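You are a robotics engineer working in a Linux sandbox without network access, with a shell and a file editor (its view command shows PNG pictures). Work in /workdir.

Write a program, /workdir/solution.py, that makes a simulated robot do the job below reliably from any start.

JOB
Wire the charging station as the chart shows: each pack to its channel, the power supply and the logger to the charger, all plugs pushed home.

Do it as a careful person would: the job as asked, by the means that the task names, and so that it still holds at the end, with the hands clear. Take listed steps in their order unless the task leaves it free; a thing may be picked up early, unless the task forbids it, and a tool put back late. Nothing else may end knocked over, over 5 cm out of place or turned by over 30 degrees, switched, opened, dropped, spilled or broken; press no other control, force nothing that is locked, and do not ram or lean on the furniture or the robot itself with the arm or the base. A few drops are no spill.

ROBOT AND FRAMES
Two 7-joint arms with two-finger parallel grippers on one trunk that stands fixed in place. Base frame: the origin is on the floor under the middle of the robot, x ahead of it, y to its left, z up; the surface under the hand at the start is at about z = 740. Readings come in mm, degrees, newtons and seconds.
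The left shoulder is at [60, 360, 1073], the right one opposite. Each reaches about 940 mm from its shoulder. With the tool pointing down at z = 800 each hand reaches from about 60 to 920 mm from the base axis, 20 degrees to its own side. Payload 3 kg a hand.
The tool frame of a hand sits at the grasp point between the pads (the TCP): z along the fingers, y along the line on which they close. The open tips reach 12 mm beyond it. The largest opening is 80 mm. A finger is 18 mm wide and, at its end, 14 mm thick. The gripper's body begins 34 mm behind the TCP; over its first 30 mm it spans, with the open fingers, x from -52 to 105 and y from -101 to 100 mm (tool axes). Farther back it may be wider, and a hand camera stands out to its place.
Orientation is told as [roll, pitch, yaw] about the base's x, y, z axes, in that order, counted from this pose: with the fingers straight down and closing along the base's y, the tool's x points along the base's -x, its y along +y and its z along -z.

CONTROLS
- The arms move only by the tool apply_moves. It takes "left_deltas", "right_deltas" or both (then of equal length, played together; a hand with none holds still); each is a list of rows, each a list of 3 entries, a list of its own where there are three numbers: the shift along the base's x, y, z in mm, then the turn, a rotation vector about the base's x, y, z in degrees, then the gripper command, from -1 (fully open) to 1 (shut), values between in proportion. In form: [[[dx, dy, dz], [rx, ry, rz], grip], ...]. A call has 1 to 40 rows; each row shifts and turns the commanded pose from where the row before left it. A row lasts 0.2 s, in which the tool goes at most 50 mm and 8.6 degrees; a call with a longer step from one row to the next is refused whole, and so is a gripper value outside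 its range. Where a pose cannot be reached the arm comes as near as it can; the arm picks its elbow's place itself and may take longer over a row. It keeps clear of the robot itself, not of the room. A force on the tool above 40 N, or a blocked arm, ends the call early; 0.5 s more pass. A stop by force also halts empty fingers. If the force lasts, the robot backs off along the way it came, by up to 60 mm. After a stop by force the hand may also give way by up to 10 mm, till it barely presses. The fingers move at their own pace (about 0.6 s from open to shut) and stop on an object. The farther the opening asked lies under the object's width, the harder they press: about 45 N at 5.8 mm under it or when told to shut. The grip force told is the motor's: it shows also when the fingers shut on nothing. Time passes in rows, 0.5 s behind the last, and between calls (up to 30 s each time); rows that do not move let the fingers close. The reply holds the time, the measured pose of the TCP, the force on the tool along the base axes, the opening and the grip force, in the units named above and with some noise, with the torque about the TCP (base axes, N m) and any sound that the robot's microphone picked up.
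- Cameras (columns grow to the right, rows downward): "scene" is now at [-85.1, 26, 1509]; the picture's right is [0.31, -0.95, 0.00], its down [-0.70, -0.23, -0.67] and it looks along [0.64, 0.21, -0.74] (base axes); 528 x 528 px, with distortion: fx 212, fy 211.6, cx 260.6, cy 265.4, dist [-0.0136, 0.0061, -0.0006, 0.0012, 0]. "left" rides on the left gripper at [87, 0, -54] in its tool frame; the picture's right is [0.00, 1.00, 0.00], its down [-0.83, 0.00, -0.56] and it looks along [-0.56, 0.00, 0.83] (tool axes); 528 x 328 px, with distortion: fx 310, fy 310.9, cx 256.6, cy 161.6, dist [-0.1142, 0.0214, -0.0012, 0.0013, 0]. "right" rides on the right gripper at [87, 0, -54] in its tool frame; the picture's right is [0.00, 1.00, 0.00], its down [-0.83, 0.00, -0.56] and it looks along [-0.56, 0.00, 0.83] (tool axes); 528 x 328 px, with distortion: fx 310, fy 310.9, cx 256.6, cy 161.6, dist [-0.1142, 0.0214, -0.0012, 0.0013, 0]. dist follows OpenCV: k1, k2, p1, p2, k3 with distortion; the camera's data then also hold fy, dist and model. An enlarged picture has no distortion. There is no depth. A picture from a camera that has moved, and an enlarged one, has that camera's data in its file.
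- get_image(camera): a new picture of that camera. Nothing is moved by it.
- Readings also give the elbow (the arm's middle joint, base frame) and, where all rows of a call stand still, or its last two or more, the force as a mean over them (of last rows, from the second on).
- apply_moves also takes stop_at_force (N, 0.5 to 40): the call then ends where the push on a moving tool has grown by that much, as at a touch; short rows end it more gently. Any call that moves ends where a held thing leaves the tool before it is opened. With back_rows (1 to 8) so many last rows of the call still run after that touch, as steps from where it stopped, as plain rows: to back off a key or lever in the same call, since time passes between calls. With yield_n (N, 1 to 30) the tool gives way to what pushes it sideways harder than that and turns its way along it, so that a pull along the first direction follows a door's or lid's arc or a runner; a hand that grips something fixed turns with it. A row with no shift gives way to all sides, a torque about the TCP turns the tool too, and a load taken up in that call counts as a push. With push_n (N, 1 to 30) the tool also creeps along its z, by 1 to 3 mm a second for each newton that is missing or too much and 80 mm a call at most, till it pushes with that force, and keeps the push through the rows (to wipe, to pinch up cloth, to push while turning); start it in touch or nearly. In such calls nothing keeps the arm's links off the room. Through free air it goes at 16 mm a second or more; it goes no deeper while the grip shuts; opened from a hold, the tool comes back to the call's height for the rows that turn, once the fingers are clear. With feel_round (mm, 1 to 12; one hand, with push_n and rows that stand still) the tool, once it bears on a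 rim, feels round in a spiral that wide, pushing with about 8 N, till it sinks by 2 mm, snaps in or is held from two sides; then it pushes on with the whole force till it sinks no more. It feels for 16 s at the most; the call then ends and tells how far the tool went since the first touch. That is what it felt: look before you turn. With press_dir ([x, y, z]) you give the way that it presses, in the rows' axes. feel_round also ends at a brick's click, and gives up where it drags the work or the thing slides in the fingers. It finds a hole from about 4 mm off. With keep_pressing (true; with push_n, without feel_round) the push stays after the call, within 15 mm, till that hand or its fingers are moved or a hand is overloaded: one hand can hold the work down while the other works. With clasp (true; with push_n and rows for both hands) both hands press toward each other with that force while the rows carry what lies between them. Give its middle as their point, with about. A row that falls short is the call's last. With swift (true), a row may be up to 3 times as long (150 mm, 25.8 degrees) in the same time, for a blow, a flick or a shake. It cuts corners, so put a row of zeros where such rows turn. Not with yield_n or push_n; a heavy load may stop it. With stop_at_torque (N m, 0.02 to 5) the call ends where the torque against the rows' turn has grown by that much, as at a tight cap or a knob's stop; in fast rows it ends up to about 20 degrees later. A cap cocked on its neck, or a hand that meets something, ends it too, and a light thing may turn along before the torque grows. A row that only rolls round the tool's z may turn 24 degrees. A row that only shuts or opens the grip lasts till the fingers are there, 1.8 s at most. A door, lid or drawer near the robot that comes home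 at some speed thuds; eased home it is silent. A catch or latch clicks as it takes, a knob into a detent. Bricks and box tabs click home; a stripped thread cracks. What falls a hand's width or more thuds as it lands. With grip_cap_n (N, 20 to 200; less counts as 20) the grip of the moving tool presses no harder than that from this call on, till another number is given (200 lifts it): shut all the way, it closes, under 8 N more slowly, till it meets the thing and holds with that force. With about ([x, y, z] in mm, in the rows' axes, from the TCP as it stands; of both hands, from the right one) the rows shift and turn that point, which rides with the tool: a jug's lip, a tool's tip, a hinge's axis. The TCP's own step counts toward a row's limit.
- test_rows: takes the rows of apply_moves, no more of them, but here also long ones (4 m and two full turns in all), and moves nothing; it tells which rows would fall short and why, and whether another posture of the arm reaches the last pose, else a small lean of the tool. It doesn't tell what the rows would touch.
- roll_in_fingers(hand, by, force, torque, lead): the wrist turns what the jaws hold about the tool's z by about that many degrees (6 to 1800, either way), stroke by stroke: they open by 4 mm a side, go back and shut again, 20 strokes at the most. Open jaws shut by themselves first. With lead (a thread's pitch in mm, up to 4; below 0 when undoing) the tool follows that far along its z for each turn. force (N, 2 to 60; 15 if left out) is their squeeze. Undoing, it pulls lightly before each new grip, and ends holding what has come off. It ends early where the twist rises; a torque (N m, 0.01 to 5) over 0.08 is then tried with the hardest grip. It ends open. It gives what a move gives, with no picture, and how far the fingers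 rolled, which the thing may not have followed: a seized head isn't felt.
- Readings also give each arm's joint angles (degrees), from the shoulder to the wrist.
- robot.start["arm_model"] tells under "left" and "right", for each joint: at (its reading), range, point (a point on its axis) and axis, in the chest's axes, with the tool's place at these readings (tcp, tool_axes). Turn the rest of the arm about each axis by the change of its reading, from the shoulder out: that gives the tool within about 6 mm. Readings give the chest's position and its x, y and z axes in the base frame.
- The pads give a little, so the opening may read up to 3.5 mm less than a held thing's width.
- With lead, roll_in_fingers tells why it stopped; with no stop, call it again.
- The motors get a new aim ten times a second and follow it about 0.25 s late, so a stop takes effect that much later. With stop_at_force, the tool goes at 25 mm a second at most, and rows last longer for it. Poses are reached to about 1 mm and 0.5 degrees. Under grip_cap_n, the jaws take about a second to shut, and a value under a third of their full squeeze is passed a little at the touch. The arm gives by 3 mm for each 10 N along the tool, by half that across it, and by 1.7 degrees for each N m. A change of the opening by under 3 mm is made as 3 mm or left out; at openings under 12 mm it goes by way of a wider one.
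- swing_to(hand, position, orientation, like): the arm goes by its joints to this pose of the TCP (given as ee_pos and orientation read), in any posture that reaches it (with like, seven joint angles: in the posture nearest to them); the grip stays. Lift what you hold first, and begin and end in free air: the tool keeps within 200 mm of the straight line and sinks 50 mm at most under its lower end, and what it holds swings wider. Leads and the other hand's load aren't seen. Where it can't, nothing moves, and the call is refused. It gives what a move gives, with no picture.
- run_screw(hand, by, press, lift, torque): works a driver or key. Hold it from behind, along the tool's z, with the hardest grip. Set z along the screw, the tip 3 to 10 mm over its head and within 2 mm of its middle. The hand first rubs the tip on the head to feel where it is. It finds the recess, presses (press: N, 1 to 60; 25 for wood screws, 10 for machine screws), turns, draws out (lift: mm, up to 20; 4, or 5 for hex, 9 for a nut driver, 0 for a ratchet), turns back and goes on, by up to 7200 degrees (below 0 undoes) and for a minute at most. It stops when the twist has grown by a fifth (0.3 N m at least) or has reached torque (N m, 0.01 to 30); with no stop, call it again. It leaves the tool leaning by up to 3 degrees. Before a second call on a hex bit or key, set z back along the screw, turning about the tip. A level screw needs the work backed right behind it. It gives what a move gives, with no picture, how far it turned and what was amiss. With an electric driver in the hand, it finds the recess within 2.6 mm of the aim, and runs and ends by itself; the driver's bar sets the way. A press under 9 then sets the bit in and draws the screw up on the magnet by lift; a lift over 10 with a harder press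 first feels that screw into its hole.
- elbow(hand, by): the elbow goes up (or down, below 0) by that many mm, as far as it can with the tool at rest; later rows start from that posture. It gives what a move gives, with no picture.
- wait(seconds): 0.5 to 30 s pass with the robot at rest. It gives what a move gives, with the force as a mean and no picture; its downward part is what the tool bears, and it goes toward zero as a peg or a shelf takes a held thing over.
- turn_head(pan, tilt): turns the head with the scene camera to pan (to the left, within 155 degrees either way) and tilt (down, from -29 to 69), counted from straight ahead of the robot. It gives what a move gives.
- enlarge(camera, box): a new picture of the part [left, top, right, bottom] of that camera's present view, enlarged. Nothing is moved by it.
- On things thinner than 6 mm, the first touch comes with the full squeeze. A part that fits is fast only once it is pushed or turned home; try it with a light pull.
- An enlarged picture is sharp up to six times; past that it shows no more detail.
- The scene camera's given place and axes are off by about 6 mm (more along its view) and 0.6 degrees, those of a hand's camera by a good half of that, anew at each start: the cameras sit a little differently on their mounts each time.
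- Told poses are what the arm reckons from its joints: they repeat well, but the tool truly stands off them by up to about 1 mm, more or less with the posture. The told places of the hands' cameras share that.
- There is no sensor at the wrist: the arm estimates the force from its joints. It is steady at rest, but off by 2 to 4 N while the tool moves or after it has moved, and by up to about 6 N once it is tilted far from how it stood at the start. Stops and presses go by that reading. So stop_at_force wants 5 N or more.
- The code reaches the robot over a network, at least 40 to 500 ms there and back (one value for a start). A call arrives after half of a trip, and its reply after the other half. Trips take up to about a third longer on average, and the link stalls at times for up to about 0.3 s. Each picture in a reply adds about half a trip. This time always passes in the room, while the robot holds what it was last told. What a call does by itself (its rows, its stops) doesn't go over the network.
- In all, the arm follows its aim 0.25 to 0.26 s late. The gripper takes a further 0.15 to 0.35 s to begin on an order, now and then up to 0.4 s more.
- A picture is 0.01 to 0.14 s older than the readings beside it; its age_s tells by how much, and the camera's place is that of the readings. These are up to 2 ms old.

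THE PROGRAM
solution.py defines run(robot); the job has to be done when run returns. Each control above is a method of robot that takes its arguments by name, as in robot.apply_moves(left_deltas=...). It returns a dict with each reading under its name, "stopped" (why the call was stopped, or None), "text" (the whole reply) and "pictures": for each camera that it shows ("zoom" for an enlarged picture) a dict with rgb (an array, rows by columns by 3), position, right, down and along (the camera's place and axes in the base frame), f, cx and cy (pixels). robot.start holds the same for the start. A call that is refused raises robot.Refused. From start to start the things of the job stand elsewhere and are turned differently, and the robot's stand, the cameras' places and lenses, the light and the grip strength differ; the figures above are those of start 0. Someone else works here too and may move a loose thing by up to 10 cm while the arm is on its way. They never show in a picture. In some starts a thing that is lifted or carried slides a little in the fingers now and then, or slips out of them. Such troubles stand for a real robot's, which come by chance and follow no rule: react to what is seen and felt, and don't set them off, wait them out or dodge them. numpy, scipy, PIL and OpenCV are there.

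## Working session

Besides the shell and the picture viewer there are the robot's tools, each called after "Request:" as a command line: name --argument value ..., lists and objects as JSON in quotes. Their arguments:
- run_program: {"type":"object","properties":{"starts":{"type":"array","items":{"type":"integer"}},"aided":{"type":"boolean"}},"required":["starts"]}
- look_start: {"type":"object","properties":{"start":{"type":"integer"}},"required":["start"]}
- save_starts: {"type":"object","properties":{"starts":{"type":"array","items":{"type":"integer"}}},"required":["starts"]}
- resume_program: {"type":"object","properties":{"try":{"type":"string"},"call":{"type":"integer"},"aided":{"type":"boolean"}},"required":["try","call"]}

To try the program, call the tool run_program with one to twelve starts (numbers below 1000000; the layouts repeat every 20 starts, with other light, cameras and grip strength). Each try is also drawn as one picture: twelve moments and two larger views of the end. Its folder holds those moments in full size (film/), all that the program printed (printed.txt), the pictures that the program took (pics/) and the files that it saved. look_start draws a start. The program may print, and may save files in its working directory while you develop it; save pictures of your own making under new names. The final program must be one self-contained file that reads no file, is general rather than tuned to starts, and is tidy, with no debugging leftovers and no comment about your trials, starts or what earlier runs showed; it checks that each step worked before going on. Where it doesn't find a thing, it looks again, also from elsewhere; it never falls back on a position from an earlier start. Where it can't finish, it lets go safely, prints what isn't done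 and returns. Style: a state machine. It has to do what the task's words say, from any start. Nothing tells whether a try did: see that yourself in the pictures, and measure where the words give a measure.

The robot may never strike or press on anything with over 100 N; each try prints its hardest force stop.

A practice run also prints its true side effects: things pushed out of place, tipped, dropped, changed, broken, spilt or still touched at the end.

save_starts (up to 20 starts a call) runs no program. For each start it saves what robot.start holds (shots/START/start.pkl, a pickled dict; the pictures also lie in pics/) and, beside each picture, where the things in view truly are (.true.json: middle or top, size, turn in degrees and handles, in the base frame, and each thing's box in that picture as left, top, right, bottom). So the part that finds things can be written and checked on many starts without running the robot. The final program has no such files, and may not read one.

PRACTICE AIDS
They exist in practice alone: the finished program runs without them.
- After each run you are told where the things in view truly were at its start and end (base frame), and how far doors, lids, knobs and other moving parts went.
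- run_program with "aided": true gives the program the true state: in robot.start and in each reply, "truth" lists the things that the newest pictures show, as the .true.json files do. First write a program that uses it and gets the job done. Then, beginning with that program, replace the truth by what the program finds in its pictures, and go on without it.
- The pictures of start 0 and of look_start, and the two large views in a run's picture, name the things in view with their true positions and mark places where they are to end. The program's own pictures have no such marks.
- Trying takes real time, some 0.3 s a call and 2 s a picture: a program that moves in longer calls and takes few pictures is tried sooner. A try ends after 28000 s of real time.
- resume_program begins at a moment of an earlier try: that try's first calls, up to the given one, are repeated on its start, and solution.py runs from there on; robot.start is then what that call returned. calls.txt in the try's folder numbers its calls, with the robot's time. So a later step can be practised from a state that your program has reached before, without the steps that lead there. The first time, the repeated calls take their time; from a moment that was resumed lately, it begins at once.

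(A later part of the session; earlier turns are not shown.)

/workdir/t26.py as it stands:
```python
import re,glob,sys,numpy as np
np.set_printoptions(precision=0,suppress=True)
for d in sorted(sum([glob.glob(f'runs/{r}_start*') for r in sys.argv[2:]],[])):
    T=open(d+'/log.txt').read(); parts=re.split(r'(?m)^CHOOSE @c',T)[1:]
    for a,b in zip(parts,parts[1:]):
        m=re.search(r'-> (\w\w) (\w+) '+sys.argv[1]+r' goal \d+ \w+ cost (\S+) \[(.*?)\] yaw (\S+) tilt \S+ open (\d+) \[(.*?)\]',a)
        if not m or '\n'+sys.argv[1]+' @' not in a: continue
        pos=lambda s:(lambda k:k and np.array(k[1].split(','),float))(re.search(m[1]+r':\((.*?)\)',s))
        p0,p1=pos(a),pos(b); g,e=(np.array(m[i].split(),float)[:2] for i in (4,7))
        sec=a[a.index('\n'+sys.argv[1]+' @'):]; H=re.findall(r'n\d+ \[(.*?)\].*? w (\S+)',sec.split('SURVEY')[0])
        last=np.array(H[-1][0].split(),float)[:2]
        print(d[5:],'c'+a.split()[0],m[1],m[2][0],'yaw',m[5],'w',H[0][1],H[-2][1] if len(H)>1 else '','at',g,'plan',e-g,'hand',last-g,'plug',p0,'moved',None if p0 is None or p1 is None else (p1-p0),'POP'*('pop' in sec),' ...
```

```bash
cd /workdir && cat src/e_plan.py
```

```text
# --------------------------------------------------------------------------
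# Planning
# --------------------------------------------------------------------------
class Grasp:
    """A way to take a plug: the hand's pose on it, the opening, and where the hand is to take it."""

    def __init__(self, plug, way, cost, pose, opening, end=None):
        self.plug, self.way, self.pose, self.opening, self.end = plug, way, pose, opening, end
        self.arm = None
        self.hold = pose.inverse() @ plug.pose      # the plug in the hand's frame
        self.across = 0.0                           # how far the hand is set beside a cord
        self.entry = None                           # offset at which the shut fingers come down between raised cords
        self.slide = None                           # the way to draw the plug out before lifting it
        self.crowded = False                        # raised cords may cling to the fingers
        self.misses = 0                             # pushes that did not bring the plug home
        self.cost = cost + sum(1 + 6 * self.likeness(old) for old in plug.tries if old.way is way)

    def follow(self, pose):
        """Carry the grasp over to where the plug turns out to be, without tilting the hand too far."""
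        hand = pose @ self.plug.pose.inverse() @ self.pose
        pitch = np.clip(hand.pitch, min(self.pose.pitch, -21), 8)
        rise = max(tip_drop(pitch) + 1 - hand.pos[2], 0)
        self.pose, self.plug.pose = Pose(hand.pos + [0, 0, rise], turn(hand.yaw, pitch)), pose
        self.hold = Pose([0, 0, -rise], turn(0, hand.pitch - pitch)) @ self.hold

    def likeness(self, other):
        return np.exp(-(norm(self.pose.pos - other.pose.pos) / 14) ** 2 - ((self.opening - other.opening) / 6) ** 2
                      - (wrap(self.pose.yaw - other.pose.yaw) / 25) ** 2)


def tip_drop(tilt):
    """How far the lowest edge of the fingers lies under the grasp point."""
    return FINGER_TIP * np.cos(np.radians(tilt)) + 9 * np.sin(np.radians(abs(tilt)))


def with_tips_at(pose, z):
    return pose.shifted([0, 0, z + tip_drop(pose.pitch) - pose.pos[2]])


ENTRIES = grid((0, -12, 12, -24, 24), range(-30, 31, 2), [0])


def find_entry(obstacles, pose, opening, raised):
    """Where shut fingers can come down between raised cords, to push them aside: (cost, offset)."""
    x, y, z, play = obstacles.cords_around(pose, raised)
    lean = (z - SWEEP_Z) * np.tan(np.radians(-pose.pitch))

    def gaps(offsets, half_width):
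        ahead = x - offsets[:, :1]
        return np.maximum(np.maximum(ahead, -ahead - lean) - 9, abs(y - offsets[:, 1:2]) - half_width) - CORD_RADIUS

    pushed = gaps(ENTRIES[:1] * 0, opening / 2 + FINGER)[0] < 0
    gap = gaps(ENTRIES, FINGER).min(1, initial=99)
    bending = (0.6 * norm(ENTRIES) + opening / 2) / (play[pushed].min(initial=999) + 8)
    costs = (1.5 + 0.03 * norm(ENTRIES) + 0.04 * abs(ENTRIES[:, 0]) + 0.5 * np.maximum(6 - gap, 0) + 3 * bending
             + 3 * ramp(z[pushed].min(initial=99) - SWEEP_Z, 6, 0) + 99 * ((gap < -1) | (bending > 1)))
    low = with_tips_at(pose, SWEEP_Z)
    for n in np.argsort(costs)[:12]:
        offset = turn(pose.yaw) @ ENTRIES[n]
        if costs[n] < 99 and all(obstacles.clearance(low.shifted(share * offset), 0)[0] == 0 for share in (1, 0.5)):
            return costs[n], offset
    return np.inf, None


def body_grasps(obstacles, plug, way):
    """Grasps on the plug's body with their costs.

    Fingertips may stand on cords, but none may come between them; cords above the plug can be pushed aside first.
    """
    width = PLUG_SIZE[plug.kind][3]
    if way is Way.PLUG_IN:
        options = grid((0, -8, 8, -16, 16, -24, 24), (TILT, 21, 10), (-8, -11), (6, 3, 10), (0, -2.5, 2.5))
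    else:
        options = grid((0, -15, 15, -30, 30, 180, 165, 195), (5, TILT, 24), (-5, -11, 1, 7), (6, 3, 10), [0])
    x, y, z = plug.pose.inverse()(obstacles.cords[obstacles.own > 30]).T
    overhung = (((x > 0) & (x < 23) & (abs(y) < width / 2 + 4) & (z > 4)).any()
                or obstacles.loose[obstacles.cells(plug.pose(grid((5, 11, 17), (-6, 0, 6), [0])))].max() > PLUG_HEIGHT + 1)
    others = obstacles.own > 14
    raised = others & (obstacles.cords[:, 2] > SWEEP_Z + 0.5)
    grasps = []
    for (askew, tilt, along, slack, across), sweep in itertools.product(options, (False, True)):
        skew = np.radians(abs(wrap(2 * askew) / 2))
        opening = round(width / np.cos(skew) + 18 * np.tan(skew) + 2 * (slack + abs(across)))
        pose = Pose([*plug.pose([along, across, 0])[:2], tip_drop(tilt) + 1.0], turn(wrap(plug.pose.yaw + askew), -tilt))
        y, z, play = obstacles.cords_beside(pose, others & ~(raised & sweep))
        beyond = abs(y) - opening / 2
        nearest_raised, nearest = beyond[z > 6].min(initial=99), beyond.min(initial=99)
        least_play = play[(z > 6) & (beyond < FINGER + 1)].min(initial=999)
        if nearest_raised < 2 or least_play < 25 or abs(pose.yaw) > 125:
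            continue
        rise, graze = obstacles.clearance(pose, opening)
        rise = max(rise, 3.3 * (nearest < FINGER + 2))
        highest = 5.3 - 9 * np.sin(np.radians(tilt)) - 1 if plug.kind == 'black' else 4.2
        if rise > highest:
            continue
        entry_cost, entry = find_entry(obstacles, pose, opening, raised) if sweep else (0, None)
        cost = (2 * rise / highest + 0.25 * graze + np.interp(nearest_raised, (2, 7, 14, 22), (8, 4, 2.5, 0))
                + 4 * ramp(least_play, 70, 25) + ramp(nearest, 21, 16) + 14 * skew ** 2 + 0.2 * abs(slack - 6)
                + 0.15 * abs(across) + 0.08 * abs(tilt - options[0, 1]) + 0.12 * abs(along - options[0, 2])
                + 2 * bool(plug.beneath) + entry_cost)
        if cost < np.inf:
            grasp = Grasp(plug, way, cost, pose.shifted([0, 0, rise]), opening)
            square = Pose(plug.pose([along, 0, grasp.pose.pos[2] - PLUG_HEIGHT / 2]),
                          turn(plug.pose.yaw + 180 * round(askew / 180), -tilt))
            grasp.hold, grasp.entry = square.inverse() @ plug.pose, entry
            grasp.crowded = sweep or overhung or nearest_raised < 22
            if overhung and along < 0:
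                grasp.slide = -32 * plug.pose.axes[:, 0]
            grasps.append(grasp)
    return grasps


def spot_costs(obstacles, plug, places):
    """How bad each place would be for this plug to lie in."""
    x, y = places[..., 0], places[..., 1]
    return (np.interp(obstacles.room[obstacles.cells(places)], (0, 12, 20, 34), (16, 12, 4, 0))
            + 0.15 * np.maximum(x + 75, 0) + 0.05 * np.maximum(-190 - x, 0) + 0.2 * np.maximum(abs(y) - 335, 0)
            + 0.006 * abs(y - SOCKET_Y[plug.goal]) + 0.01 * norm(places - plug.pose.pos)
            + 0.03 * np.maximum(norm(places - plug.mate.tail) - 220, 0))


def best_pull(obstacles, plug, i):
    """The best way to draw a plug into the open by point i of its cord: (cost, shift of the hand)."""
    cord = plug.cord
    ahead = cord[i - 2] - cord[i + 2]
    heading = np.degrees(np.arctan2(ahead[1], ahead[0]))
    pulls = np.array([length * turn(direction)[:, 0] for length in (40, 60, 80, 105)
                      for direction in (heading + 180, heading + 155, heading + 205, 180, 150, 210, 115, 245)])
    chain = np.repeat(np.vstack([cord[i::-max(2, i // 8)], plug.pose.pos])[None], len(pulls), 0)
    links = norm(np.diff(chain[0], axis=0))
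    raised = obstacles.cords[(obstacles.cords[:, 2] > 9) & (obstacles.play < 999), :2]
    gaps, shares = np.full(len(pulls), 99.0), np.linspace(0.125, 1, 8)
    for share in shares:
        chain[:, 0] = cord[i] + share * pulls
        for n, link in enumerate(links):
            toward = chain[:, n + 1] - chain[:, n]
            chain[:, n + 1] = chain[:, n] + toward * (link / norm(toward))[:, None]
        gaps = np.minimum(gaps, norm(chain[:, :1, :2] - raised).min(1, initial=99) + np.maximum(25 - share * norm(pulls), 0))
    nose, (x, y, _) = chain[:, -1] - chain[:, -2], chain[:, 0].T
    strain = norm(chain[:, 0] - plug.mate.tail) - (CORD_LENGTH - STRIDE * i - 30)
    costs = (spot_costs(obstacles, plug, chain[:, -1]) + 2 * np.arctan2(nose[:, 1], nose[:, 0]) ** 2 + 7 * ramp(gaps, 14, 3)
             + 0.2 * np.maximum(TABLE_FRONT + 40 - x, 0) + 0.3 * np.maximum(x + 70, 0) + 0.2 * np.maximum(abs(y) - 350, 0)
             + np.maximum(strain, 0) * (0.1 if plug.mate.socket is None else 1))
    for end in obstacles.loops:
        hooked = norm((cord[i] + shares[:, None, None] * pulls)[..., None, :2] - end.cord[:, :2]).min((0, 2)) < 18
        spanned = norm(chain[:, 0] - end.tail) + norm(chain[:, 0] - end.mate.tail)
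        costs += 0.3 * hooked * np.maximum(spanned - (CORD_LENGTH - 68), 0)
    return costs.min(), pulls[costs.argmin()]


def cord_grasps(obstacles, plug):
    """Grasps on the cord behind the plug, each with the pull that brings the plug into the open."""
    cord, grasps = plug.cord, []
    for i in range(2, min(len(cord) - 3, 62), 2):
        if cord[i, 2] > 9:
            continue
        ahead = cord[i - 2] - cord[i + 2]
        heading = np.degrees(np.arctan2(ahead[1], ahead[0]))
        pull_cost, pull = best_pull(obstacles, plug, i)
        for askew, tilt, (opening, across) in itertools.product(
                (0, -15, 15), (0, 12), ((13, 0), (12, -3), (12, 3), (26, -8), (26, 8))):
            axes = turn(wrap(2 * (heading + askew)) / 2, -tilt)
            opening += round(0.3 * abs(askew))
            pose = Pose([*cord[i, :2], tip_drop(tilt) + 0.4] + across * axes[:, 1], axes)
            others = abs(obstacles.own - STRIDE * i) > 24
            y, z, play = obstacles.cords_beside(pose, others)
            beyond, low = abs(y) - opening / 2, z < SWEEP_Z + 0.5
            along = low & (beyond < -2.5)
            overlap = FINGER + CORD_RADIUS - beyond[low & ~along].min(initial=99)
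            if overlap > 2.5 or (play[along] < 999).any():
                continue
            rise, graze = obstacles.clearance(pose, opening)
            cost = (7 + 0.6 * pull_cost + 0.25 * graze + np.interp(overlap, (-5, 0, 2.5), (0, 2, 6)) + 3 * along.any()
                    + 0.05 * abs(askew) + 0.05 * tilt + 0.3 * abs(across) + 0.012 * STRIDE * i + 99 * rise)
            entry = None
            if (beyond[~low] < FINGER + 4).any():
                entry_cost, entry = find_entry(obstacles, pose, opening, others & (obstacles.cords[:, 2] > SWEEP_Z + 0.5))
                cost += entry_cost + 3
            if cost < 40:
                end = Pose(pose.pos + pull, turn(pose.yaw - np.clip(pose.yaw / 2, -15, 15), -tilt))
                grasps.append(Grasp(plug, Way.PULL, cost, pose, opening, end))
                grasps[-1].entry, grasps[-1].across = entry, across
    return grasps


def drags(obstacles, plug):
    """Ways to draw a plug into the open under the shut fingertips, where there is no room to take it."""
    raised = (obstacles.own > 14) & (obstacles.cords[:, 2] > SWEEP_Z + 0.5)
    grasps = []
    for yaw, across, direction in grid((0, -12, 12), (0, -7, 7), (180, 155, 205, 125, 235)):
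        axes, way = turn(yaw, -TILT), turn(direction)[:, 0]
        pose = Pose(plug.pose([-4, 0, PLUG_HEIGHT / 2]) - 4 * way - axes @ [-9, across, -FINGER_TIP], axes)
        path = [pose.shifted(length * way + [0, 0, 1]) for length in (0, 20, 40, 60)]
        if any(obstacles.clearance(point, 0)[0] > 0 for point in path):
            continue
        beside = [obstacles.cords_beside(point, raised) for point in path]
        plays = [play[abs(y) < FINGER + 4].min(initial=np.inf) for y, _, play in beside]
        entry_cost, entry = find_entry(obstacles, pose, 0, raised) if plays[0] < np.inf else (0, None)
        cost = (15 + 0.4 * spot_costs(obstacles, plug, plug.pose.pos + 48 * way) + 0.05 * abs(yaw) + 0.2 * abs(across)
                + entry_cost + sum(np.interp(plays, (25, 70, 999, 1000), (20, 2, 1, 0))) + 4 * bool(plug.beneath))
        if cost < np.inf:
            grasps.append(Grasp(plug, Way.DRAG, cost, pose, 0, path[-1]))
            grasps[-1].entry, grasps[-1].slide = entry, 60 * way
    return grasps


def choose_arm(grasps, arms, goal_of):
    """The cheapest of the grasps that an arm can reach, both on the table and at its goal."""
    best = None
    for grasp in sorted(grasps, key=lambda grasp: grasp.cost):
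        if best and grasp.cost > best.cost:
            break
        poses = (grasp.pose, goal_of(grasp))
        margin, arm = max(((min(arm.reach(pose) for pose in poses), arm) for arm in arms), key=lambda pair: pair[0])
        grasp.cost += 0.04 * max(35 - margin, 0)
        if margin > 5 and (best is None or grasp.cost < best.cost):
            grasp.arm, best = arm, grasp
    return best


def find_spot(obstacles, plug, arm, arms):
    """The best place within this arm's reach to lay a plug down for the next grasp: (cost, place)."""
    spots = grid(range(-210, -59, 10), range(-340, 341, 10), [PLUG_HEIGHT / 2])
    costs = spot_costs(obstacles, plug, spots)
    upright = Pose([-8, 0, 9], turn(0, -TILT))
    inserter = max(arms, key=lambda other: other.reach(seated_pose(plug.goal) @ upright))
    n = next((n for n in np.argsort(costs) if min(a.reach(upright.shifted(spots[n])) for a in (arm, inserter)) > 30), 0)
    return costs[n], spots[n]


def plan_grasp(table, plugs, plug, arms):
    """The best way to bring this plug nearer to its socket, or None."""
    obstacles = Obstacles(table, plugs, plug)
    if not plug.seen:
        return choose_arm(cord_grasps(obstacles, plug), arms, lambda grasp: grasp.end)
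    seat = seated_pose(plug.goal)
    plans = [choose_arm(body_grasps(obstacles, plug, Way.PLUG_IN), arms, lambda grasp: seat @ grasp.hold.inverse())]
    if plans[0] is None or plans[0].cost > 7:
        shifts = body_grasps(obstacles, plug, Way.SHIFT)
        for arm in arms:
            cost, spot = find_spot(obstacles, plug, arm, arms)
            options = [copy.copy(grasp) for grasp in shifts]
            for grasp in options:
                backward = grasp.hold.axes[0, 0] < 0
                grasp.end = Pose(spot, turn(np.copysign(70, plug.pose.yaw) * backward)) @ grasp.hold.inverse()
                grasp.cost += 7 + 0.6 * cost + 4 * backward
            plans.append(choose_arm(options, [arm], lambda grasp: grasp.end))
        plans.append(choose_arm(cord_grasps(obstacles, plug) + drags(obstacles, plug), arms, lambda grasp: grasp.end))
    return min(filter(None, plans), key=lambda plan: plan.cost, default=None)


def likely_cord(first, second):
    """Roughly how the cord will come to lie between two plugs at these poses."""
    tails = np.array([pose([-25, 0, 0]) for pose in (first, second)]) * [1, 1, 0]
    span = tails[0] - tails[1]
    side = np.array([0, np.copysign(1, span[1]), 0])
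    back = np.cross(span, [0, 0, 1]) * -side[1] / max(norm(span), 1) - [1, 0, 0]
    back /= norm(back)
    bend = tails.mean(0) + back * np.sqrt(max((0.46 * CORD_LENGTH) ** 2 - (norm(span) / 2) ** 2, 900))
    across = np.cross([0, 0, 1], back) * -side[1]
    s = np.linspace(0, 1, 30)[:, None]
    legs = [(1 - s) ** 3 * tail + 3 * s * (1 - s) ** 2 * (tail - 65 * pose.axes[:, 0])
            + 3 * s ** 2 * (1 - s) * (bend + 40 * sign * across) + s ** 3 * bend
            for tail, pose, sign in zip(tails, (first, second), (1, -1))]
    for leg, pose in zip(legs, (first, second)):
        leg[:, 2] = hanging_height(pose, norm(leg - leg[0]))
    return np.vstack([legs[0], legs[1][::-1]])


def gap_to(cord, plug):
    """Distance from a plug's body to a cord, as seen from above."""
    return norm(cord[:, None, :2] - plug.pose(grid((-15, -5, 5), [0], [0]))[:, :2]).min()


def burial(cord, plug):
    """How much a raised cord along these points hinders the grasp of a plug.

    It is hard to push aside close to the sockets, and far from them, where it comes down to the table.
    """
    x = plug.pose.pos[0]
    gap = gap_to(cord, plug) - 16 * ramp(x, -60, -30)
    return np.interp(x, (-160, -120, -65, -35), (6.5, 3.5, 3.5, 8)) * np.interp(gap, (8, 20, 32, 48), (1, 0.7, 0.2, 0))


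def side_of(plug):
    """1 for the left end of a lead, -1 for the right one: so plugged in, the cord has no loop."""
    if not plug.whole:
        return np.copysign(1, plug.mate.pose.inverse()(plug.pose.pos)[1] - plug.pose.inverse()(plug.mate.pose.pos)[1])
    steps = np.diff(np.vstack([plug.pose.pos, plug.cord[2:-2:2], plug.mate.pose.pos]), axis=0)
    return np.copysign(1, wrap(np.diff(np.degrees(np.arctan2(steps[:, 1], steps[:, 0])))).sum())


def future_cord(lead, goals, moved):
    """The cord from a lead's first end to its second, once these plugs were plugged in."""
    if lead[0].whole and not moved:
        return lead[0].cord
    return likely_cord(*(seated_pose(goals[end]) if end in moved else end.pose for end in lead))


def swing(plug, goals):
    """How much a loose mate swings round and creeps forward when this plug goes to its socket."""
    ahead, aside, _ = abs(socket_place(goals[plug]) - plug.pose.pos)
    return ramp(aside, 70, 170) + 0.3 * ramp(ahead, 60, 130)


def parting(lead, other, goals):
    """How hard two leads would pull at each other if they were linked, from 0 to 1."""
    return ramp(abs(sum(SOCKET_Y[goals[a]] - SOCKET_Y[goals[b]] for a, b in zip(lead, other))) / 2, 150, 320)


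def own_cost(order, goals):
    """Cost of plugging in the loose ends of one lead in this order."""
    if len(order) < 2:
        return 0
    first, second = order
    apart = (SOCKET_Y[goals[first]] - second.pose.pos[1]) * side_of(first)
    return (9 * ramp(apart, 25, -15) + 0.02 * max(apart - 200, 0) + 3 * swing(first, goals) * ramp(second.pose.pos[0], -130, -60)
            + burial(likely_cord(seated_pose(goals[first]), second.pose)[:20], second))


def move_cost(plug, lead, goals, moved, cord):
    """What another lead adds to the cost of plugging in a plug, once these of its ends were moved and it lies along cord."""
    socket_y = SOCKET_Y[goals[plug]]
    loose = [end for end in lead if end.socket is None and end not in moved]
    if moved:
        crossed = plug.cord is not None and norm(cord[:, None, :2] - plug.cord[:, :2]).min() < 8
        hindrance = burial(cord, plug)
    else:
        crossed = max(plug.under[end] for end in lead)
        hindrance = max(7 * bool(plug.beneath & set(lead)), burial(cord, plug) * (0.3 if len(loose) == 2 else 1))
    hindrance += sum(5 * ramp(norm(end.pose.pos - plug.pose.pos), 38, 22) for end in loose)
    travel = 0.5 + 0.5 * ramp(abs(socket_y - plug.pose.pos[1]), 20, 200)
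    first, last = sorted(((plug.pose.pos[1] + plug.mate.pose.pos[1]) / 2, (socket_y + SOCKET_Y[goals[plug.mate]]) / 2))
    ploughed = ramp(min(last, cord[:, 1].max()) - max(first, cord[:, 1].min()), -20, 60)
    return (hindrance + crossed * travel * (0.5 + 3.5 * len(loose) + 6 * parting((plug, plug.mate), lead, goals))
            + 1.2 * ploughed * len(loose) + 1.2 * (len(loose) == 1))


def pair_costs(pair, goals):
    """A function that tells what two leads cost each other when their loose ends are plugged in in some order.

    A lead that is moved stays under the other as often as it was; any new crossing has it on top.
    What is left over in crossings of both kinds links the two leads.
    """
    @functools.lru_cache(None)
    def cord(k, moved):
        return future_cord(pair[k], goals, moved)

    @functools.lru_cache(None)
    def step(plug, k, moved):
        return move_cost(plug, pair[k], goals, moved, cord(k, moved))

    @functools.lru_cache(None)
    def crossing_sum(*moved):
        return crossings(cord(0, moved[0]), cord(1, moved[1])).sum()

    def cost(order):
        under = [pair[0][0].threading[pair[1][0]], -pair[1][0].threading[pair[0][0]]]
        moved, total = [frozenset(), frozenset()], 0
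        for plug in order:
            other = int(plug in pair[0])
            total += step(plug, other, moved[other])
            if plug.mate.socket is None and not moved[1 - other]:
                total += 4 * swing(plug, goals) * sum(ramp(norm(end.pose.pos - plug.mate.pose.pos), 55, 28)
                                                      for end in set(pair[other]) - moved[other] if end.socket is None)
            moved[1 - other] |= {plug}
            under[other] = crossing_sum(*moved) - under[1 - other]
        links = (abs(under[0]) + abs(under[1]) - abs(sum(under))) / 2
        return total + links * (7 + 25 * parting(*pair, goals))

    return cost


def share_sockets(leads, partner):
    """All ways to give the leads their sockets, the left end to the left one: (cost, goal of each plug)."""
    fresh = [(a, b) if side_of(a) > 0 else (b, a) for a, b in leads if a.socket is None and b.socket is None]
    settled = {}
    for end in itertools.chain(*leads):
        if end.socket is not None:
            settled.update({end: end.socket, end.mate: partner[end.socket]})
    free = [pair for pair in partner.items() if pair[0] < pair[1] and pair[0] not in settled.values()]
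    for share in itertools.permutations(free, len(fresh)):
        if all(lead[0].kind == SOCKET_KIND[pair[0]] for lead, pair in zip(fresh, share)):
            goals = dict(zip(itertools.chain(*fresh), itertools.chain(*share)))
            cost = sum(0.6 * ((end.pose.pos[1] - SOCKET_Y[goal]) / 100) ** 2 for end, goal in goals.items())
            yield cost, {**settled, **goals}


def order_tables(leads, loose, goals):
    """For each lead and each two leads: the numbers of their loose ends, and the cost of each order of these."""
    groups = [(lead, lambda order: own_cost(order, goals)) for lead in leads]
    groups += [(a + b, pair_costs((a, b), goals)) for a, b in itertools.combinations(leads, 2)]
    for plugs, cost in groups:
        ends = [end for end in plugs if end in loose]
        if ends:
            table = np.zeros((len(ends),) * len(ends))
            for order in itertools.permutations(range(len(ends))):
                table[order] = cost([ends[n] for n in order])
            yield [loose.index(end) for end in ends], table


def improve_order(tables, order):
    """Swap stretches of an order, all but its first plug, for as long as that helps: (cost, order)."""
    count = len(order)
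    swaps = np.array([range(count)] + [np.r_[:i, j:k, i:j, k:count] for i, j, k in itertools.combinations(range(1, count + 1), 3)])
    while True:
        turns = np.argsort(order[swaps])
        costs = sum(table[tuple(np.argsort(turns[:, ends]).T)] for ends, table in tables)
        if costs.min() > costs[0] - 1e-6:
            return costs[0], order
        order = order[swaps[costs.argmin()]]


def rank_plugs(leads, partner):
    """Search the orders of plugging in, for the one that tangles and buries least.

    Returns, for each loose plug, the cost of the whole job when it goes next, and the goals for that case.
    """
    loose = [end for lead in leads for end in lead if end.socket is None]
    options, best = {}, (np.inf, np.arange(len(loose)))
    shares = sorted(share_sockets(leads, partner), key=lambda share: share[0])
    for cost, goals in [share for share in shares if share[0] < shares[0][0] + 8]:
        tables = list(order_tables(leads, loose, goals))
        for attempt, first in itertools.product(range(3), range(len(loose))):
            rest = best[1] if attempt == 2 else np.random.default_rng(attempt).permutation(len(loose))
            total, order = improve_order(tables, np.r_[first, rest[rest != first]])
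            best = min(best, (cost + total, order), key=lambda found: found[0])
            if cost + total < options.get(first, [np.inf])[0]:
                options[first] = cost + total, loose[first], goals
    return sorted(options.values(), key=lambda option: option[0])


def plan_next(table, plugs, partner, arms):
    """The grasp that serves the whole job best, or None."""
    leads = [(a, b) for a, b in itertools.combinations(plugs, 2) if a.mate is b and a.pose and b.pose]
    least, best = np.inf, None
    for total, plug, goals in rank_plugs(leads, partner):
        plug.goal = goals[plug]
        total += 1.2 * len(plug.tries) + 6 * (not plug.seen)
        if total < least and plug.cord is not None and len(plug.tries) < MOST_TRIES:
            grasp = plan_grasp(table, plugs, plug, arms)
            if grasp and total + 0.3 * grasp.cost < least:
                least, best = total + 0.3 * grasp.cost, grasp
    return best


def misplaced(plugs, partner):
    """The seated plugs that join, or are bound to join, sockets that do not belong together."""
    owner = {plug.socket: plug for plug in plugs if plug.socket is not None}
    return [plug for socket, plug in owner.items()
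            if plug.mate.socket not in (None, partner[socket]) or owner.get(partner[socket], plug.mate) is not plug.mate]
```

```bash
cd /workdir && sed -n 28,40p runs/024_start67/log.txt | cut -c1-600; grep -n "c47 " runs/024_start67/log.txt | cut -c1-900; cat footer.py; cat build.sh; cat x_sweep.py
```

```text
   c33 t50.1 r n2 [-199.8 -204.8   74.9] y-0 p-0.0 w 19.5 F [2.0, -0.6, -1.4] J 39 21 -6 134 5 25 29   
   c35 t52.7 r n2 [-200.2 -181.1   75.1] y-0 p-0.0 w 41.5 F [1.2, 0.7, -1.3] J 40 23 -6 132 5 26 32   
   c36 t54.0 r n2 [-200.2 -181.2   75. ] y-0 p-0.0 w 41.5 F [1.1, 0.7, -1.3] J 40 23 -6 132 5 26 32   
    fit_station from [697.2 114.5 740.4] to [697.2 114.5 740. ] -0.56 mount [ 2.7 -1.6  4.7] [0.4 1.  0.5] pads 6 sightings []
   c38 t56.7 r n4 [ -69.8 -194.3   99.8] y0 p-14.6 w 79.7 F [-0.3, -1.0, 1.0] J 40 30 -13 119 -2 19 32   
   c40 t58.9 r n3 [ -42.2 -250.1   82.2] y-0 p-15.2 w 79.7 F [0.4, -1.2, -0.2] J 33 33 -11 118 -1 15 26   
   c42 t61.5 r n5 [-42.3 -89.8  81.2] y-0 p-15.0 w 79.7 F [0.3, 0.6, 0.6] J 46 44 -12 98 -2 27 40   
   c44 t64.4 r n5 [-41.5  69.3  82.5] y-0 p-15.0 w 79.7 F [1.5, -0.2, -0.6] J 51 63 -11 60 -2 47 49   
    fit_station from [696.5 122.  740. ] to [701.1 124.  739.7] 0.04 mount [ 2.7 -1.5  4.7] [ 0.8  0.7 -1. ] pads 6 sightings [7, 8, 9, 10, 11, 9, 10, 11, 5, 6, 7, 8, 9, 2, 3, 4, 5, 6]
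   c46 t68.7 r n10 [-47.1  66.5 198.7] y-0 p-2.5 w 79.7 F [2.1, -0.9, -0.3] J 45 69 -5 28 3 81 43   
   c47 t70.5 r n17 [-50.   52.  202.3] y-1 p-2.2 w 79.7 F [1.5, 0.3, -0.2] J 43 80 -2 7 0 92 43   ['right hand out of reach, approached as far as the arm can: row 2 (row 2: joint 4 at its end (1 is at the shoulder); short by 27.0 mm and 0.0 degrees)']
   c48 t71.6 r n16 [-49.7  50.6 202.9] y-1 p-2.2 w 79.7 F [0.9, 0.8, -1.5] J 43 81 -2 6 0 92 43   ['right hand out of reach, approached as far as the arm can: row 1 (row 1: joint 4 at its end (1 is at the shoulder); short by 41.0 mm and 0.0 degrees)']
   frames [(array([699.9, 124.8, 739.7]), np.float64(-0.04), array([-2.8,  1.8, -0.5])), (array([701.1, 124. , 739.7]), np.float64(0.04), array([ 2.7, -1.5,  4.7]))]
38:   c47 t70.5 r n17 [-50.   52.  202.3] y-1 p-2.2 w 79.7 F [1.5, 0.3, -0.2] J 43 80 -2 7 0 92 43   ['right hand out of reach, approached as far as the arm can: row 2 (row 2: joint 4 at its end (1 is at the shoulder); short by 27.0 mm and 0.0 degrees)']


# ======================= development harness =======================
import pickle, time as _time
np.set_printoptions(precision=1, suppress=True, linewidth=200)
_LOG = []
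import builtins as _b
_F = []
def print(*a, **k):
    if not _F: _F.append(open('log.txt', 'w'))
    _b.print(*a, file=_F[0], flush=True)
    if a and str(a[0]).startswith(('Not done', 'All twelve', 'Could not', 'SUMMARY')): _b.print(*a)
_N = [0]
class _Proxy:
    def __init__(s, robot): s._r = robot; s.start = robot.start; s.Refused = robot.Refused; s.n = 0; s.truth = []
    def __getattr__(s, name):
        def call(**kw):
            s.n += 1
            if s.n > 1300: raise RuntimeError('call limit')
            try: r = getattr(s._r, name)(**kw)
            except s._r.Refused as e:
                print('   REFUSED', e); raise
            if 'pictures' in r and r['pictures']: s.truth = r.get('truth', [])
            if name == 'elbow':
                h = kw['hand']; print(f'   c{s.n} t{r["t"]} ELBOW', kw, r[h + '_elbow'], r[h + '_ee_pos'], 'J', r[h + '_joint angles'], r['stopped'], [x for x in r['text'].split('\n') if not x.startswith(('t:', 'left_', 'right_', 'chest', 'head'))])
            if name == 'apply_moves':
                h = 'left' if 'left_deltas' in kw else 'right'; arm = _JOB[0].arms[h == 'right']; p = arm.frame.inverse() @ Pose(r[h + '_ee_pos'], turn(*r[h + '_orientation'][::-1]))
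                extra = [x for x in r['text'].split('\n') if not x.startswith(('t:', 'left_', 'right_', 'chest', 'head')) and 'joints allow' not in x]
                print(f'   c{s.n} t{r["t"]} {h[0]} n{len(kw[h + "_deltas"])}', p.pos, 'y%.0f p%.1f' % (p.yaw, p.pitch), 'w', r[h + '_width'], 'F', r[h + '_wrist_force'], 'J', ' '.join('%.0f' % j for j in r[h + '_joint angles']), {k: v for k, v in kw.items() if 'deltas' not in k and k != 'press_dir'} or '', (r['stopped'] or '')[:90], extra or '')
            return r
        return call
_JOB = [None]
_STATES = {}
def _pp(p): return p and (p.pos, p.axes)
def _save(name, im, q=88):
    cv2.imwrite(name + '.jpg', np.ascontiguousarray(np.clip(im, 0, 255).astype(np.uint8)[:, :, ::-1]), [cv2.IMWRITE_JPEG_QUALITY, q])
def _im(x, gain=1): return np.ascontiguousarray(np.clip(x * gain, 0, 255).astype(np.uint8))
def _poly(im, uv, c, closed=False): cv2.polylines(im, [np.round(uv).astype(np.int32)], closed, c, 1)
def _hull(im, uv, c): cv2.polylines(im, [cv2.convexHull(np.round(uv).astype(np.int32))], True, c, 1)
def _name(p): n = _JOB[0].plugs.index(p); return f'{n // 2}{"ab"[n % 2]}'
def _tag(): return 'd%03d' % _JOB[0].link.robot.n
def _wrap_state(name):
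    f = getattr(Job, name)
    def g(self):
        t = _time.process_time()
        print(f'{name.upper()} @c{self.link.robot.n}')
        try: return f(self)
        finally:
            if name == 'choose': _draw_choice(self)
            if name == 'calibrate': print('   frames', [(a.frame.pos, round(a.frame.yaw, 2), a.mount and a.mount.pos) for a in self.arms])
            if _time.process_time() - t > 6: print('   cpu %.1f' % (_time.process_time() - t))
    setattr(Job, name, g)
def _draw_choice(job):
    if job.table is None: return
    T = job.table; im = _im(T.rgb); g = job.grasp
    if g and g.way is Way.PRESS and g.plug.firm: return print(f'    -> - {g.plug.kind} SECURE goal {g.plug.goal} {g.arm.side} cost 0')
    _STATES[job.link.robot.n] = dict(plugs=[dict(kind=p.kind, pose=_pp(p.pose), seen=p.seen, socket=p.socket, goal=p.goal, whole=p.whole, handled=p.handled, mate=job.plugs.index(p.mate)) for p in job.plugs], frame=_pp(job.frame), mount=_pp(job.mount), arms=[(_pp(a.frame), _pp(a.mount)) for a in job.arms], cam=T.camera.pos)
    cols = [(0, 0, 255), (0, 200, 255), (255, 0, 255), (0, 160, 0), (120, 60, 255), (0, 255, 0)]
    for n, lead in enumerate((a, b) for a, b in itertools.combinations(job.plugs, 2) if a.mate is b):
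        for m, p in enumerate(lead):
            if p.seen:
                _hull(im, T.project(p.pose(plug_corners(p.kind))), cols[n])
                u = T.project(p.pose([30, 0, 0]) if p.socket is None else p.pose([-30, 12, -25])); cv2.putText(im, _name(p) + ('C' if bool(p.beneath) else ''), (int(u[0]) - 8, int(u[1])), 0, 0.4, cols[n], 1)
            if p.cord is not None and (m == 0 or not p.whole): _poly(im, T.project(p.cord), cols[n])
    g = job.grasp
    print('   ', ' '.join(f'{n // 2}{"ab"[n % 2]}:' + (f'S{p.socket}' + '?' * (not p.firm) if p.socket is not None else '(%.0f,%.0f,%.0f)' % (*p.pose.pos[:2], p.pose.yaw) if p.seen else 'UNSEEN') + '!' * (not p.whole) + 'C' * bool(p.beneath) + ('' if job.plugs[n ^ 1] is p.mate else '=' + _name(p.mate)) for n, p in enumerate(job.plugs)))
    if g and (g.way is Way.UNPLUG or not all(p.firm for p in job.plugs)):
        n = job.plugs.index(g.plug)
        print(f'    -> {n // 2}{"ab"[n % 2]} {g.plug.kind} {g.way.name} goal {g.plug.goal} {g.arm.side} cost %.1f' % g.cost, g.pose.pos, 'yaw %.0f tilt %.0f open %.0f' % (g.pose.yaw, -g.pose.pitch, g.opening), g.end.pos if g.end else '', 'SLIDE' * (g.slide is not None), 'ENTRY %s' % g.entry if g.entry is not None else '')
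        for s in (-1, 1): _hull(im, T.project(g.pose(grid((-9, 9), (s * g.opening / 2, s * (g.opening / 2 + 14)), [-12]))), (255, 255, 255))
        if g.entry is not None: _hull(im, T.project(g.pose.shifted(g.entry)(grid((-9, 9), (-14, 14), [-12]))), (255, 255, 0))
        if g.end: _poly(im, T.project([g.pose.pos * [1, 1, 0], g.end.pos * [1, 1, 0]]), (255, 255, 255))
    cv2.putText(im, _tag() + (' ' + g.way.name if g else ''), (5, 390), 0, 0.6, (255, 255, 0), 1)
    _save(_tag() + '_survey', im)
for _s in State:
    if _s is not State.DONE: _wrap_state(_s.name.lower())
_gauge = gauge_plug
def gauge_plug(view, kind, expected):
    p, q = _gauge(view, kind, expected)
    job = _JOB[0]; im = _im(view.rgb.astype(np.float32), 1.4)
    for c, w, m, a in plug_parts(kind, 0.5)[:2]: _hull(im, view.project(p(m)), (0, 255, 255))
    w = job.grasp.arm.told_pose @ p
    T = [t for t in job.link.robot.truth if 'plug' in t['name'] and norm(np.array(t['centre']) - w.pos) < 15]
    print('    gauge', kind, 'exp', expected.pos, '%.1f' % expected.pitch, 'got', p.pos, '%.1f' % p.pitch, 'q %.1f' % q, *(('err', w.pos - T[0]['centre'], 'pitch %.1f' % w.pitch, T[0].get('tilt')) if T else ()))
    _save(_tag() + '_gauge', im); return p, q
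_loc = locate_plug
def locate_plug(maps, kind, old, sight):
    p = _loc(maps, kind, old, sight); ims = []
    for m in maps:
        im = _im(m.rgb, 1.3); ims.append(im)
        _hull(im, m.project((p or old)(plug_corners(kind))), (0, 255, 255) if p else (255, 0, 255))
    _save(_tag() + '_near', np.hstack(ims))
    if p: print('    near', kind, p.pos, '%.0f' % p.yaw, 'shift', (p.pos - old.pos)[:2], '%.0f' % wrap(p.yaw - old.yaw), 'q 1', 'RAISED pitch %.0f z %.0f' % (p.pitch, p.pos[2]) if p.pos[2] != 6 else '')
    return p
_fs = fit_station
def fit_station(views, frame, spread, pads=(), **kw):
    r = _fs(views, frame, spread, pads, **kw)
    print('    fit_station from', frame.pos, 'to', r[0].pos, '%.2f' % r[0].yaw, 'mount', r[1].pos, Rotation.from_matrix(r[1].axes).as_rotvec(degrees=True) * 10, 'pads', len(pads), 'sightings', [k for _, k, _ in r[2]])
    return r
def run(robot):
    _JOB[0] = job = Job(_Proxy(robot))
    try:
        _EXTRA(job) if '_EXTRA' in globals() else job.run()
    finally:
        pickle.dump(_STATES, open('states.pkl', 'wb'))

_push = Job.push_home
def _push_home(self, seat):
    r = _push(self, seat); p = self.grasp.arm.pose
    print('    push', self.grasp.plug.kind, self.grasp.plug.goal, self.grasp.arm.side, 'OK' if r else 'FAILED', 'dev', p.pos - seat.pos)
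    return r
Job.push_home = _push_home
_rank = rank_plugs
def rank_plugs(leads, pairs):
    r = _rank(leads, pairs); P = _JOB[0].plugs
    print('    rank', ' '.join(f'{P.index(p) // 2}{"ab"[P.index(p) % 2]}>{g[p]}:%.1f' % t for t, p, g in r[:6]))
    return r
#!/bin/bash
# build.sh dev|final [extra]
cd /workdir
if [ "$1" = final ]; then cat src/*.py > solution.py; else cat src/*.py footer.py $2 > solution.py; fi
python3 -c "import ast;ast.parse(open('solution.py').read())" && wc -l solution.py


_K = [0]
def _part(self, level):
    grasp, arm = self.grasp, self.grasp.arm
    extra = 0
    if grasp.way is not Way.PULL:
        extra = (0, 3.5, 1.8)[(_K[0] + int(self.link.robot.start['left_ee_pos'][0])) % 3]; _K[0] += 1
    low = with_tips_at(grasp.pose, level + extra)
    entry = low.shifted(grasp.entry)
    arm.grip(0); ims = []
    def pic(): ims.append(self.link.picture(arm.side, [150, 190, 370, 328]).rgb)
    if arm.feel(entry.shifted([0, 0, HOVER_Z - 10 - low.pos[2]]), entry, entry, force=8): raise Setback('the fingers did not get down between the cords')
    pic(); arm.feel(low, force=8); pic()
    arm.grip(grasp.opening); pic()
    print('    SWEEP extra', extra)
    im = _im(np.hstack(ims).astype(float), 1.5); cv2.putText(im, f'{_tag()} +{extra} entry {grasp.entry[:2]}', (5, 20), 0, 0.7, (255, 255, 0), 1); _save(_tag() + '_sweep', im)
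Job.part_cords = _part
_take = Job.take
def _take2(self):
    grasp, arm = self.grasp, self.grasp.arm
    if grasp.entry is not None and grasp.way is Way.PLUG_IN and getattr(grasp.plug, 'n', 0) < 3:
        grasp.plug.n = getattr(grasp.plug, 'n', 0) + 1; grasp.plug.tries.pop()
        self.part_cords(grasp.plug.sweep_z)
        arm.feel(*(grasp.pose.shifted([0, 0, z]) for z in (4, 3, 2, 1, 0)), force=8)
        self.check_down()
        raise Setback('EXPERIMENT got down')
    return _take(self)
Job.take = _take2
_choose = Job.choose
Job.choose = lambda self: State.FINISH if self.link.robot.n > 430 else _choose(self)
```

```bash
cd /workdir && for r in 87 27 47; do echo == $r; grep -E "SWEEP extra|EXPERIMENT|in the way|did not get|^(TAKE|DRAG|PINCH) @|near " runs/024_start$r/log.txt | grep -A1 -B2 "SWEEP extra" | grep -v "^--" | cut -c1-140; done; python3 t26.py PULL 024; ls runs/024_start*/*sweep.jpg | wc -l
```

```text
== 87
TAKE @c87
    near black [-76.1  50.1   6. ] 1 shift [-0.8  0.2] -1 q 1 
    SWEEP extra 1.8
TAKE: EXPERIMENT got down
    near black [-75.6  49.8   6. ] 1 shift [-0.2  0. ] -1 q 1 
    SWEEP extra 0
TAKE: EXPERIMENT got down
    near black [-76.1  50.1   6. ] 1 shift [-0.8  0.2] -1 q 1 
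    SWEEP extra 3.5
TAKE: EXPERIMENT got down
    near black [-75.8  50.1   6. ] 1 shift [-0.5  0.2] -1 q 1 
TAKE @c155
    SWEEP extra 1.8
    near black [-79.3  12.1   6. ] -58 shift [-0.2  0.8] -0 q 1 
TAKE @c178
    near yellow [-64.5 178.8   9.5] 13 shift [-3.9 -0.6] 0 q 1 RAISED pitch 4 z 10
    SWEEP extra 0
TAKE: something is in the way of the yellow plug
TAKE @c227
    near yellow [-123.8 -140.4    6. ] -10 shift [ 0.  -0.2] -1 q 1 
    SWEEP extra 3.5
TAKE: EXPERIMENT got down
    near yellow [-123.8 -140.2    6. ] -10 shift [-0.2  0. ] -0 q 1 
    SWEEP extra 1.8
TAKE: EXPERIMENT got down
    near yellow [-124.3 -140.4    6. ] -10 shift [-0.5 -0.2] -2 q 1 
    SWEEP extra 0
TAKE: EXPERIMENT got down
    near yellow [-124.1 -140.4    6. ] -10 shift [-0.2 -0.2] -1 q 1 
TAKE @c295
    SWEEP extra 3.5
    near yellow [-119.8 -209.4    6. ] -48 shift [ 1.2 -0.8] -2 q 1 
PINCH @c334
    near yellow [-55.1 154.3   6. ] -28 shift [1.2 0.2] 2 q 1 
    SWEEP extra 1.8
TAKE: something is in the way of the yellow plug
    near yellow [ -68.4 -226.2    6. ] 11 shift [0.  0.2] 1 q 1 
    SWEEP extra 0
TAKE: EXPERIMENT got down
    near yellow [ -68.7 -226.5    6. ] 11 shift [-0.5  0. ] 1 q 1 
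    SWEEP extra 3.5
TAKE: EXPERIMENT got down
    near yellow [ -68.4 -226.7    6. ] 10 shift [-0.2 -0.2] 0 q 1 
    SWEEP extra 1.8
TAKE: EXPERIMENT got down
    near yellow [ -68.6 -226.6    6. ] 11 shift [-0.2  0. ] 1 q 1 
TAKE @c418
    SWEEP extra 0
== 27
TAKE @c88
    near black [-76.3  50.1   6. ] 1 shift [-1.5  0.4] 0 q 1 
    SWEEP extra 1.8
TAKE: EXPERIMENT got down
    near black [-76.5  50.1   6. ] 1 shift [-1.7  0.4] 0 q 1 
    SWEEP extra 0
TAKE: EXPERIMENT got down
    near black [-75.8  50.4   6. ] 2 shift [-1.   0.2] -0 q 1 
    SWEEP extra 3.5
TAKE: EXPERIMENT got down
    near black [-76.5  50.2   6. ] 1 shift [-2.   0.2] -1 q 1 
TAKE @c156
    SWEEP extra 1.8
    near black [-80.   12.9   6. ] -58 shift [-0.5 -0.2] -0 q 1 
TAKE @c179
    near yellow [-65.1 178.6   9.5] 14 shift [-4.6 -1. ] -2 q 1 RAISED pitch 6 z 10
    SWEEP extra 0
TAKE: something is in the way of the yellow plug
    near yellow [-45.  138.5   6. ] -7 shift [-1.2  0. ] 0 q 1 
    SWEEP extra 3.5
TAKE: something is in the way of the yellow plug
    near yellow [-50.7 166.1   6. ] 4 shift [-0.2  2.5] 4 q 1 
    SWEEP extra 1.8
TAKE: EXPERIMENT got down
TAKE @c341
    near yellow [ -58.8 -274.7    6. ] -36 shift [-0.8  0. ] 0 q 1 
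    SWEEP extra 0
TAKE: EXPERIMENT got down
    near yellow [ -62.  -271.4    6. ] -48 shift [-2.6  0.3] -0 q 1 
    SWEEP extra 3.5
TAKE: EXPERIMENT got down
    near yellow [ -62.3 -271.1    6. ] -49 shift [-3.9 -0.4] -5 q 1 
    SWEEP extra 1.8
TAKE: EXPERIMENT got down
    near yellow [ -62.5 -270.6    6. ] -50 shift [-2.9  0.8] -2 q 1 
TAKE @c409
    SWEEP extra 0
PINCH @c430
== 47
TAKE @c120
    near yellow [-125.5 -202.7    6. ] -54 shift [-0.4 -0.3] 0 q 1 
    SWEEP extra 0
TAKE: EXPERIMENT got down
TAKE @c169
    near black [-76.4  50.4   6. ] 1 shift [-1.2  0.2] -1 q 1 
    SWEEP extra 3.5
TAKE: EXPERIMENT got down
    near black [-76.9  50.7   6. ] 2 shift [-1.8  1. ] 0 q 1 
    SWEEP extra 1.8
TAKE: EXPERIMENT got down
    near black [-77.2  50.2   6. ] 2 shift [-1.8  0.5] 0 q 1 
    SWEEP extra 0
TAKE: EXPERIMENT got down
    near black [-76.7  50.2   6. ] 1 shift [-1.8  0. ] -1 q 1 
TAKE @c245
    SWEEP extra 3.5
    near black [-78.3  10.6   6. ] -55 shift [0.2 0.8] -2 q 1 
TAKE @c284
    near yellow [ -57.2 -275.8    6. ] -38 shift [ 0.5 -1.1] 0 q 1 
    SWEEP extra 1.8
TAKE: EXPERIMENT got down
    near yellow [ -60.  -272.8    6. ] -48 shift [-0.8 -1.2] -4 q 1 
    SWEEP extra 0
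TAKE: EXPERIMENT got down
    near yellow [ -59.8 -273.1    6. ] -50 shift [-1.3 -1.9] -4 q 1 
    SWEEP extra 3.5
TAKE: EXPERIMENT got down
    near yellow [ -60.6 -272.     6. ] -50 shift [-1.8 -1.9] -4 q 1 
TAKE @c352
    SWEEP extra 1.8
    near yellow [-83.8 279.4   6. ] 15 shift [-0.2  0. ] 0 q 1 
    SWEEP extra 0
TAKE: EXPERIMENT got down
    near yellow [-85.  278.8   6. ] 14 shift [-2.  -1.2] -1 q 1 
    SWEEP extra 3.5
TAKE: EXPERIMENT got down
    near yellow [-84.8 279.    6. ] 14 shift [-1.5 -0.8] -1 q 1 
    SWEEP extra 1.8
TAKE: EXPERIMENT got down
    near yellow [-84.9 279.3   6. ] 14 shift [-2.  -0.8] -1 q 1 
TAKE @c426
    SWEEP extra 0
024_start27 c293 1b y yaw -55 w 2.8 2.8 at [-184. -121.] plan [-52. -30.] hand [-53. -30.] plug [-127. -198.  -51.] moved [-32.  -7.  -6.]  
024_start27 c307 1b y yaw -69 w 2.2 2.2 at [-199. -134.] plan [-91. -52.] hand [-93. -53.] plug [-159. -205.  -57.] moved [-83. -36. -25.]  
024_start47 c151 1b y yaw -54 w 2.3 2.3 at [-178. -126.] plan [-52. -30.] hand [-53. -30.] plug [-122. -200.  -50.] moved [-38.  -8.  -4.]  
024_start87 c332 2b y yaw 78 w 2.2 2.0 at [-223.  240.] plan [63. 84.] hand [65. 86.] plug [-47. 142. -15.] moved [ -9.  12. -15.]  
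38
```

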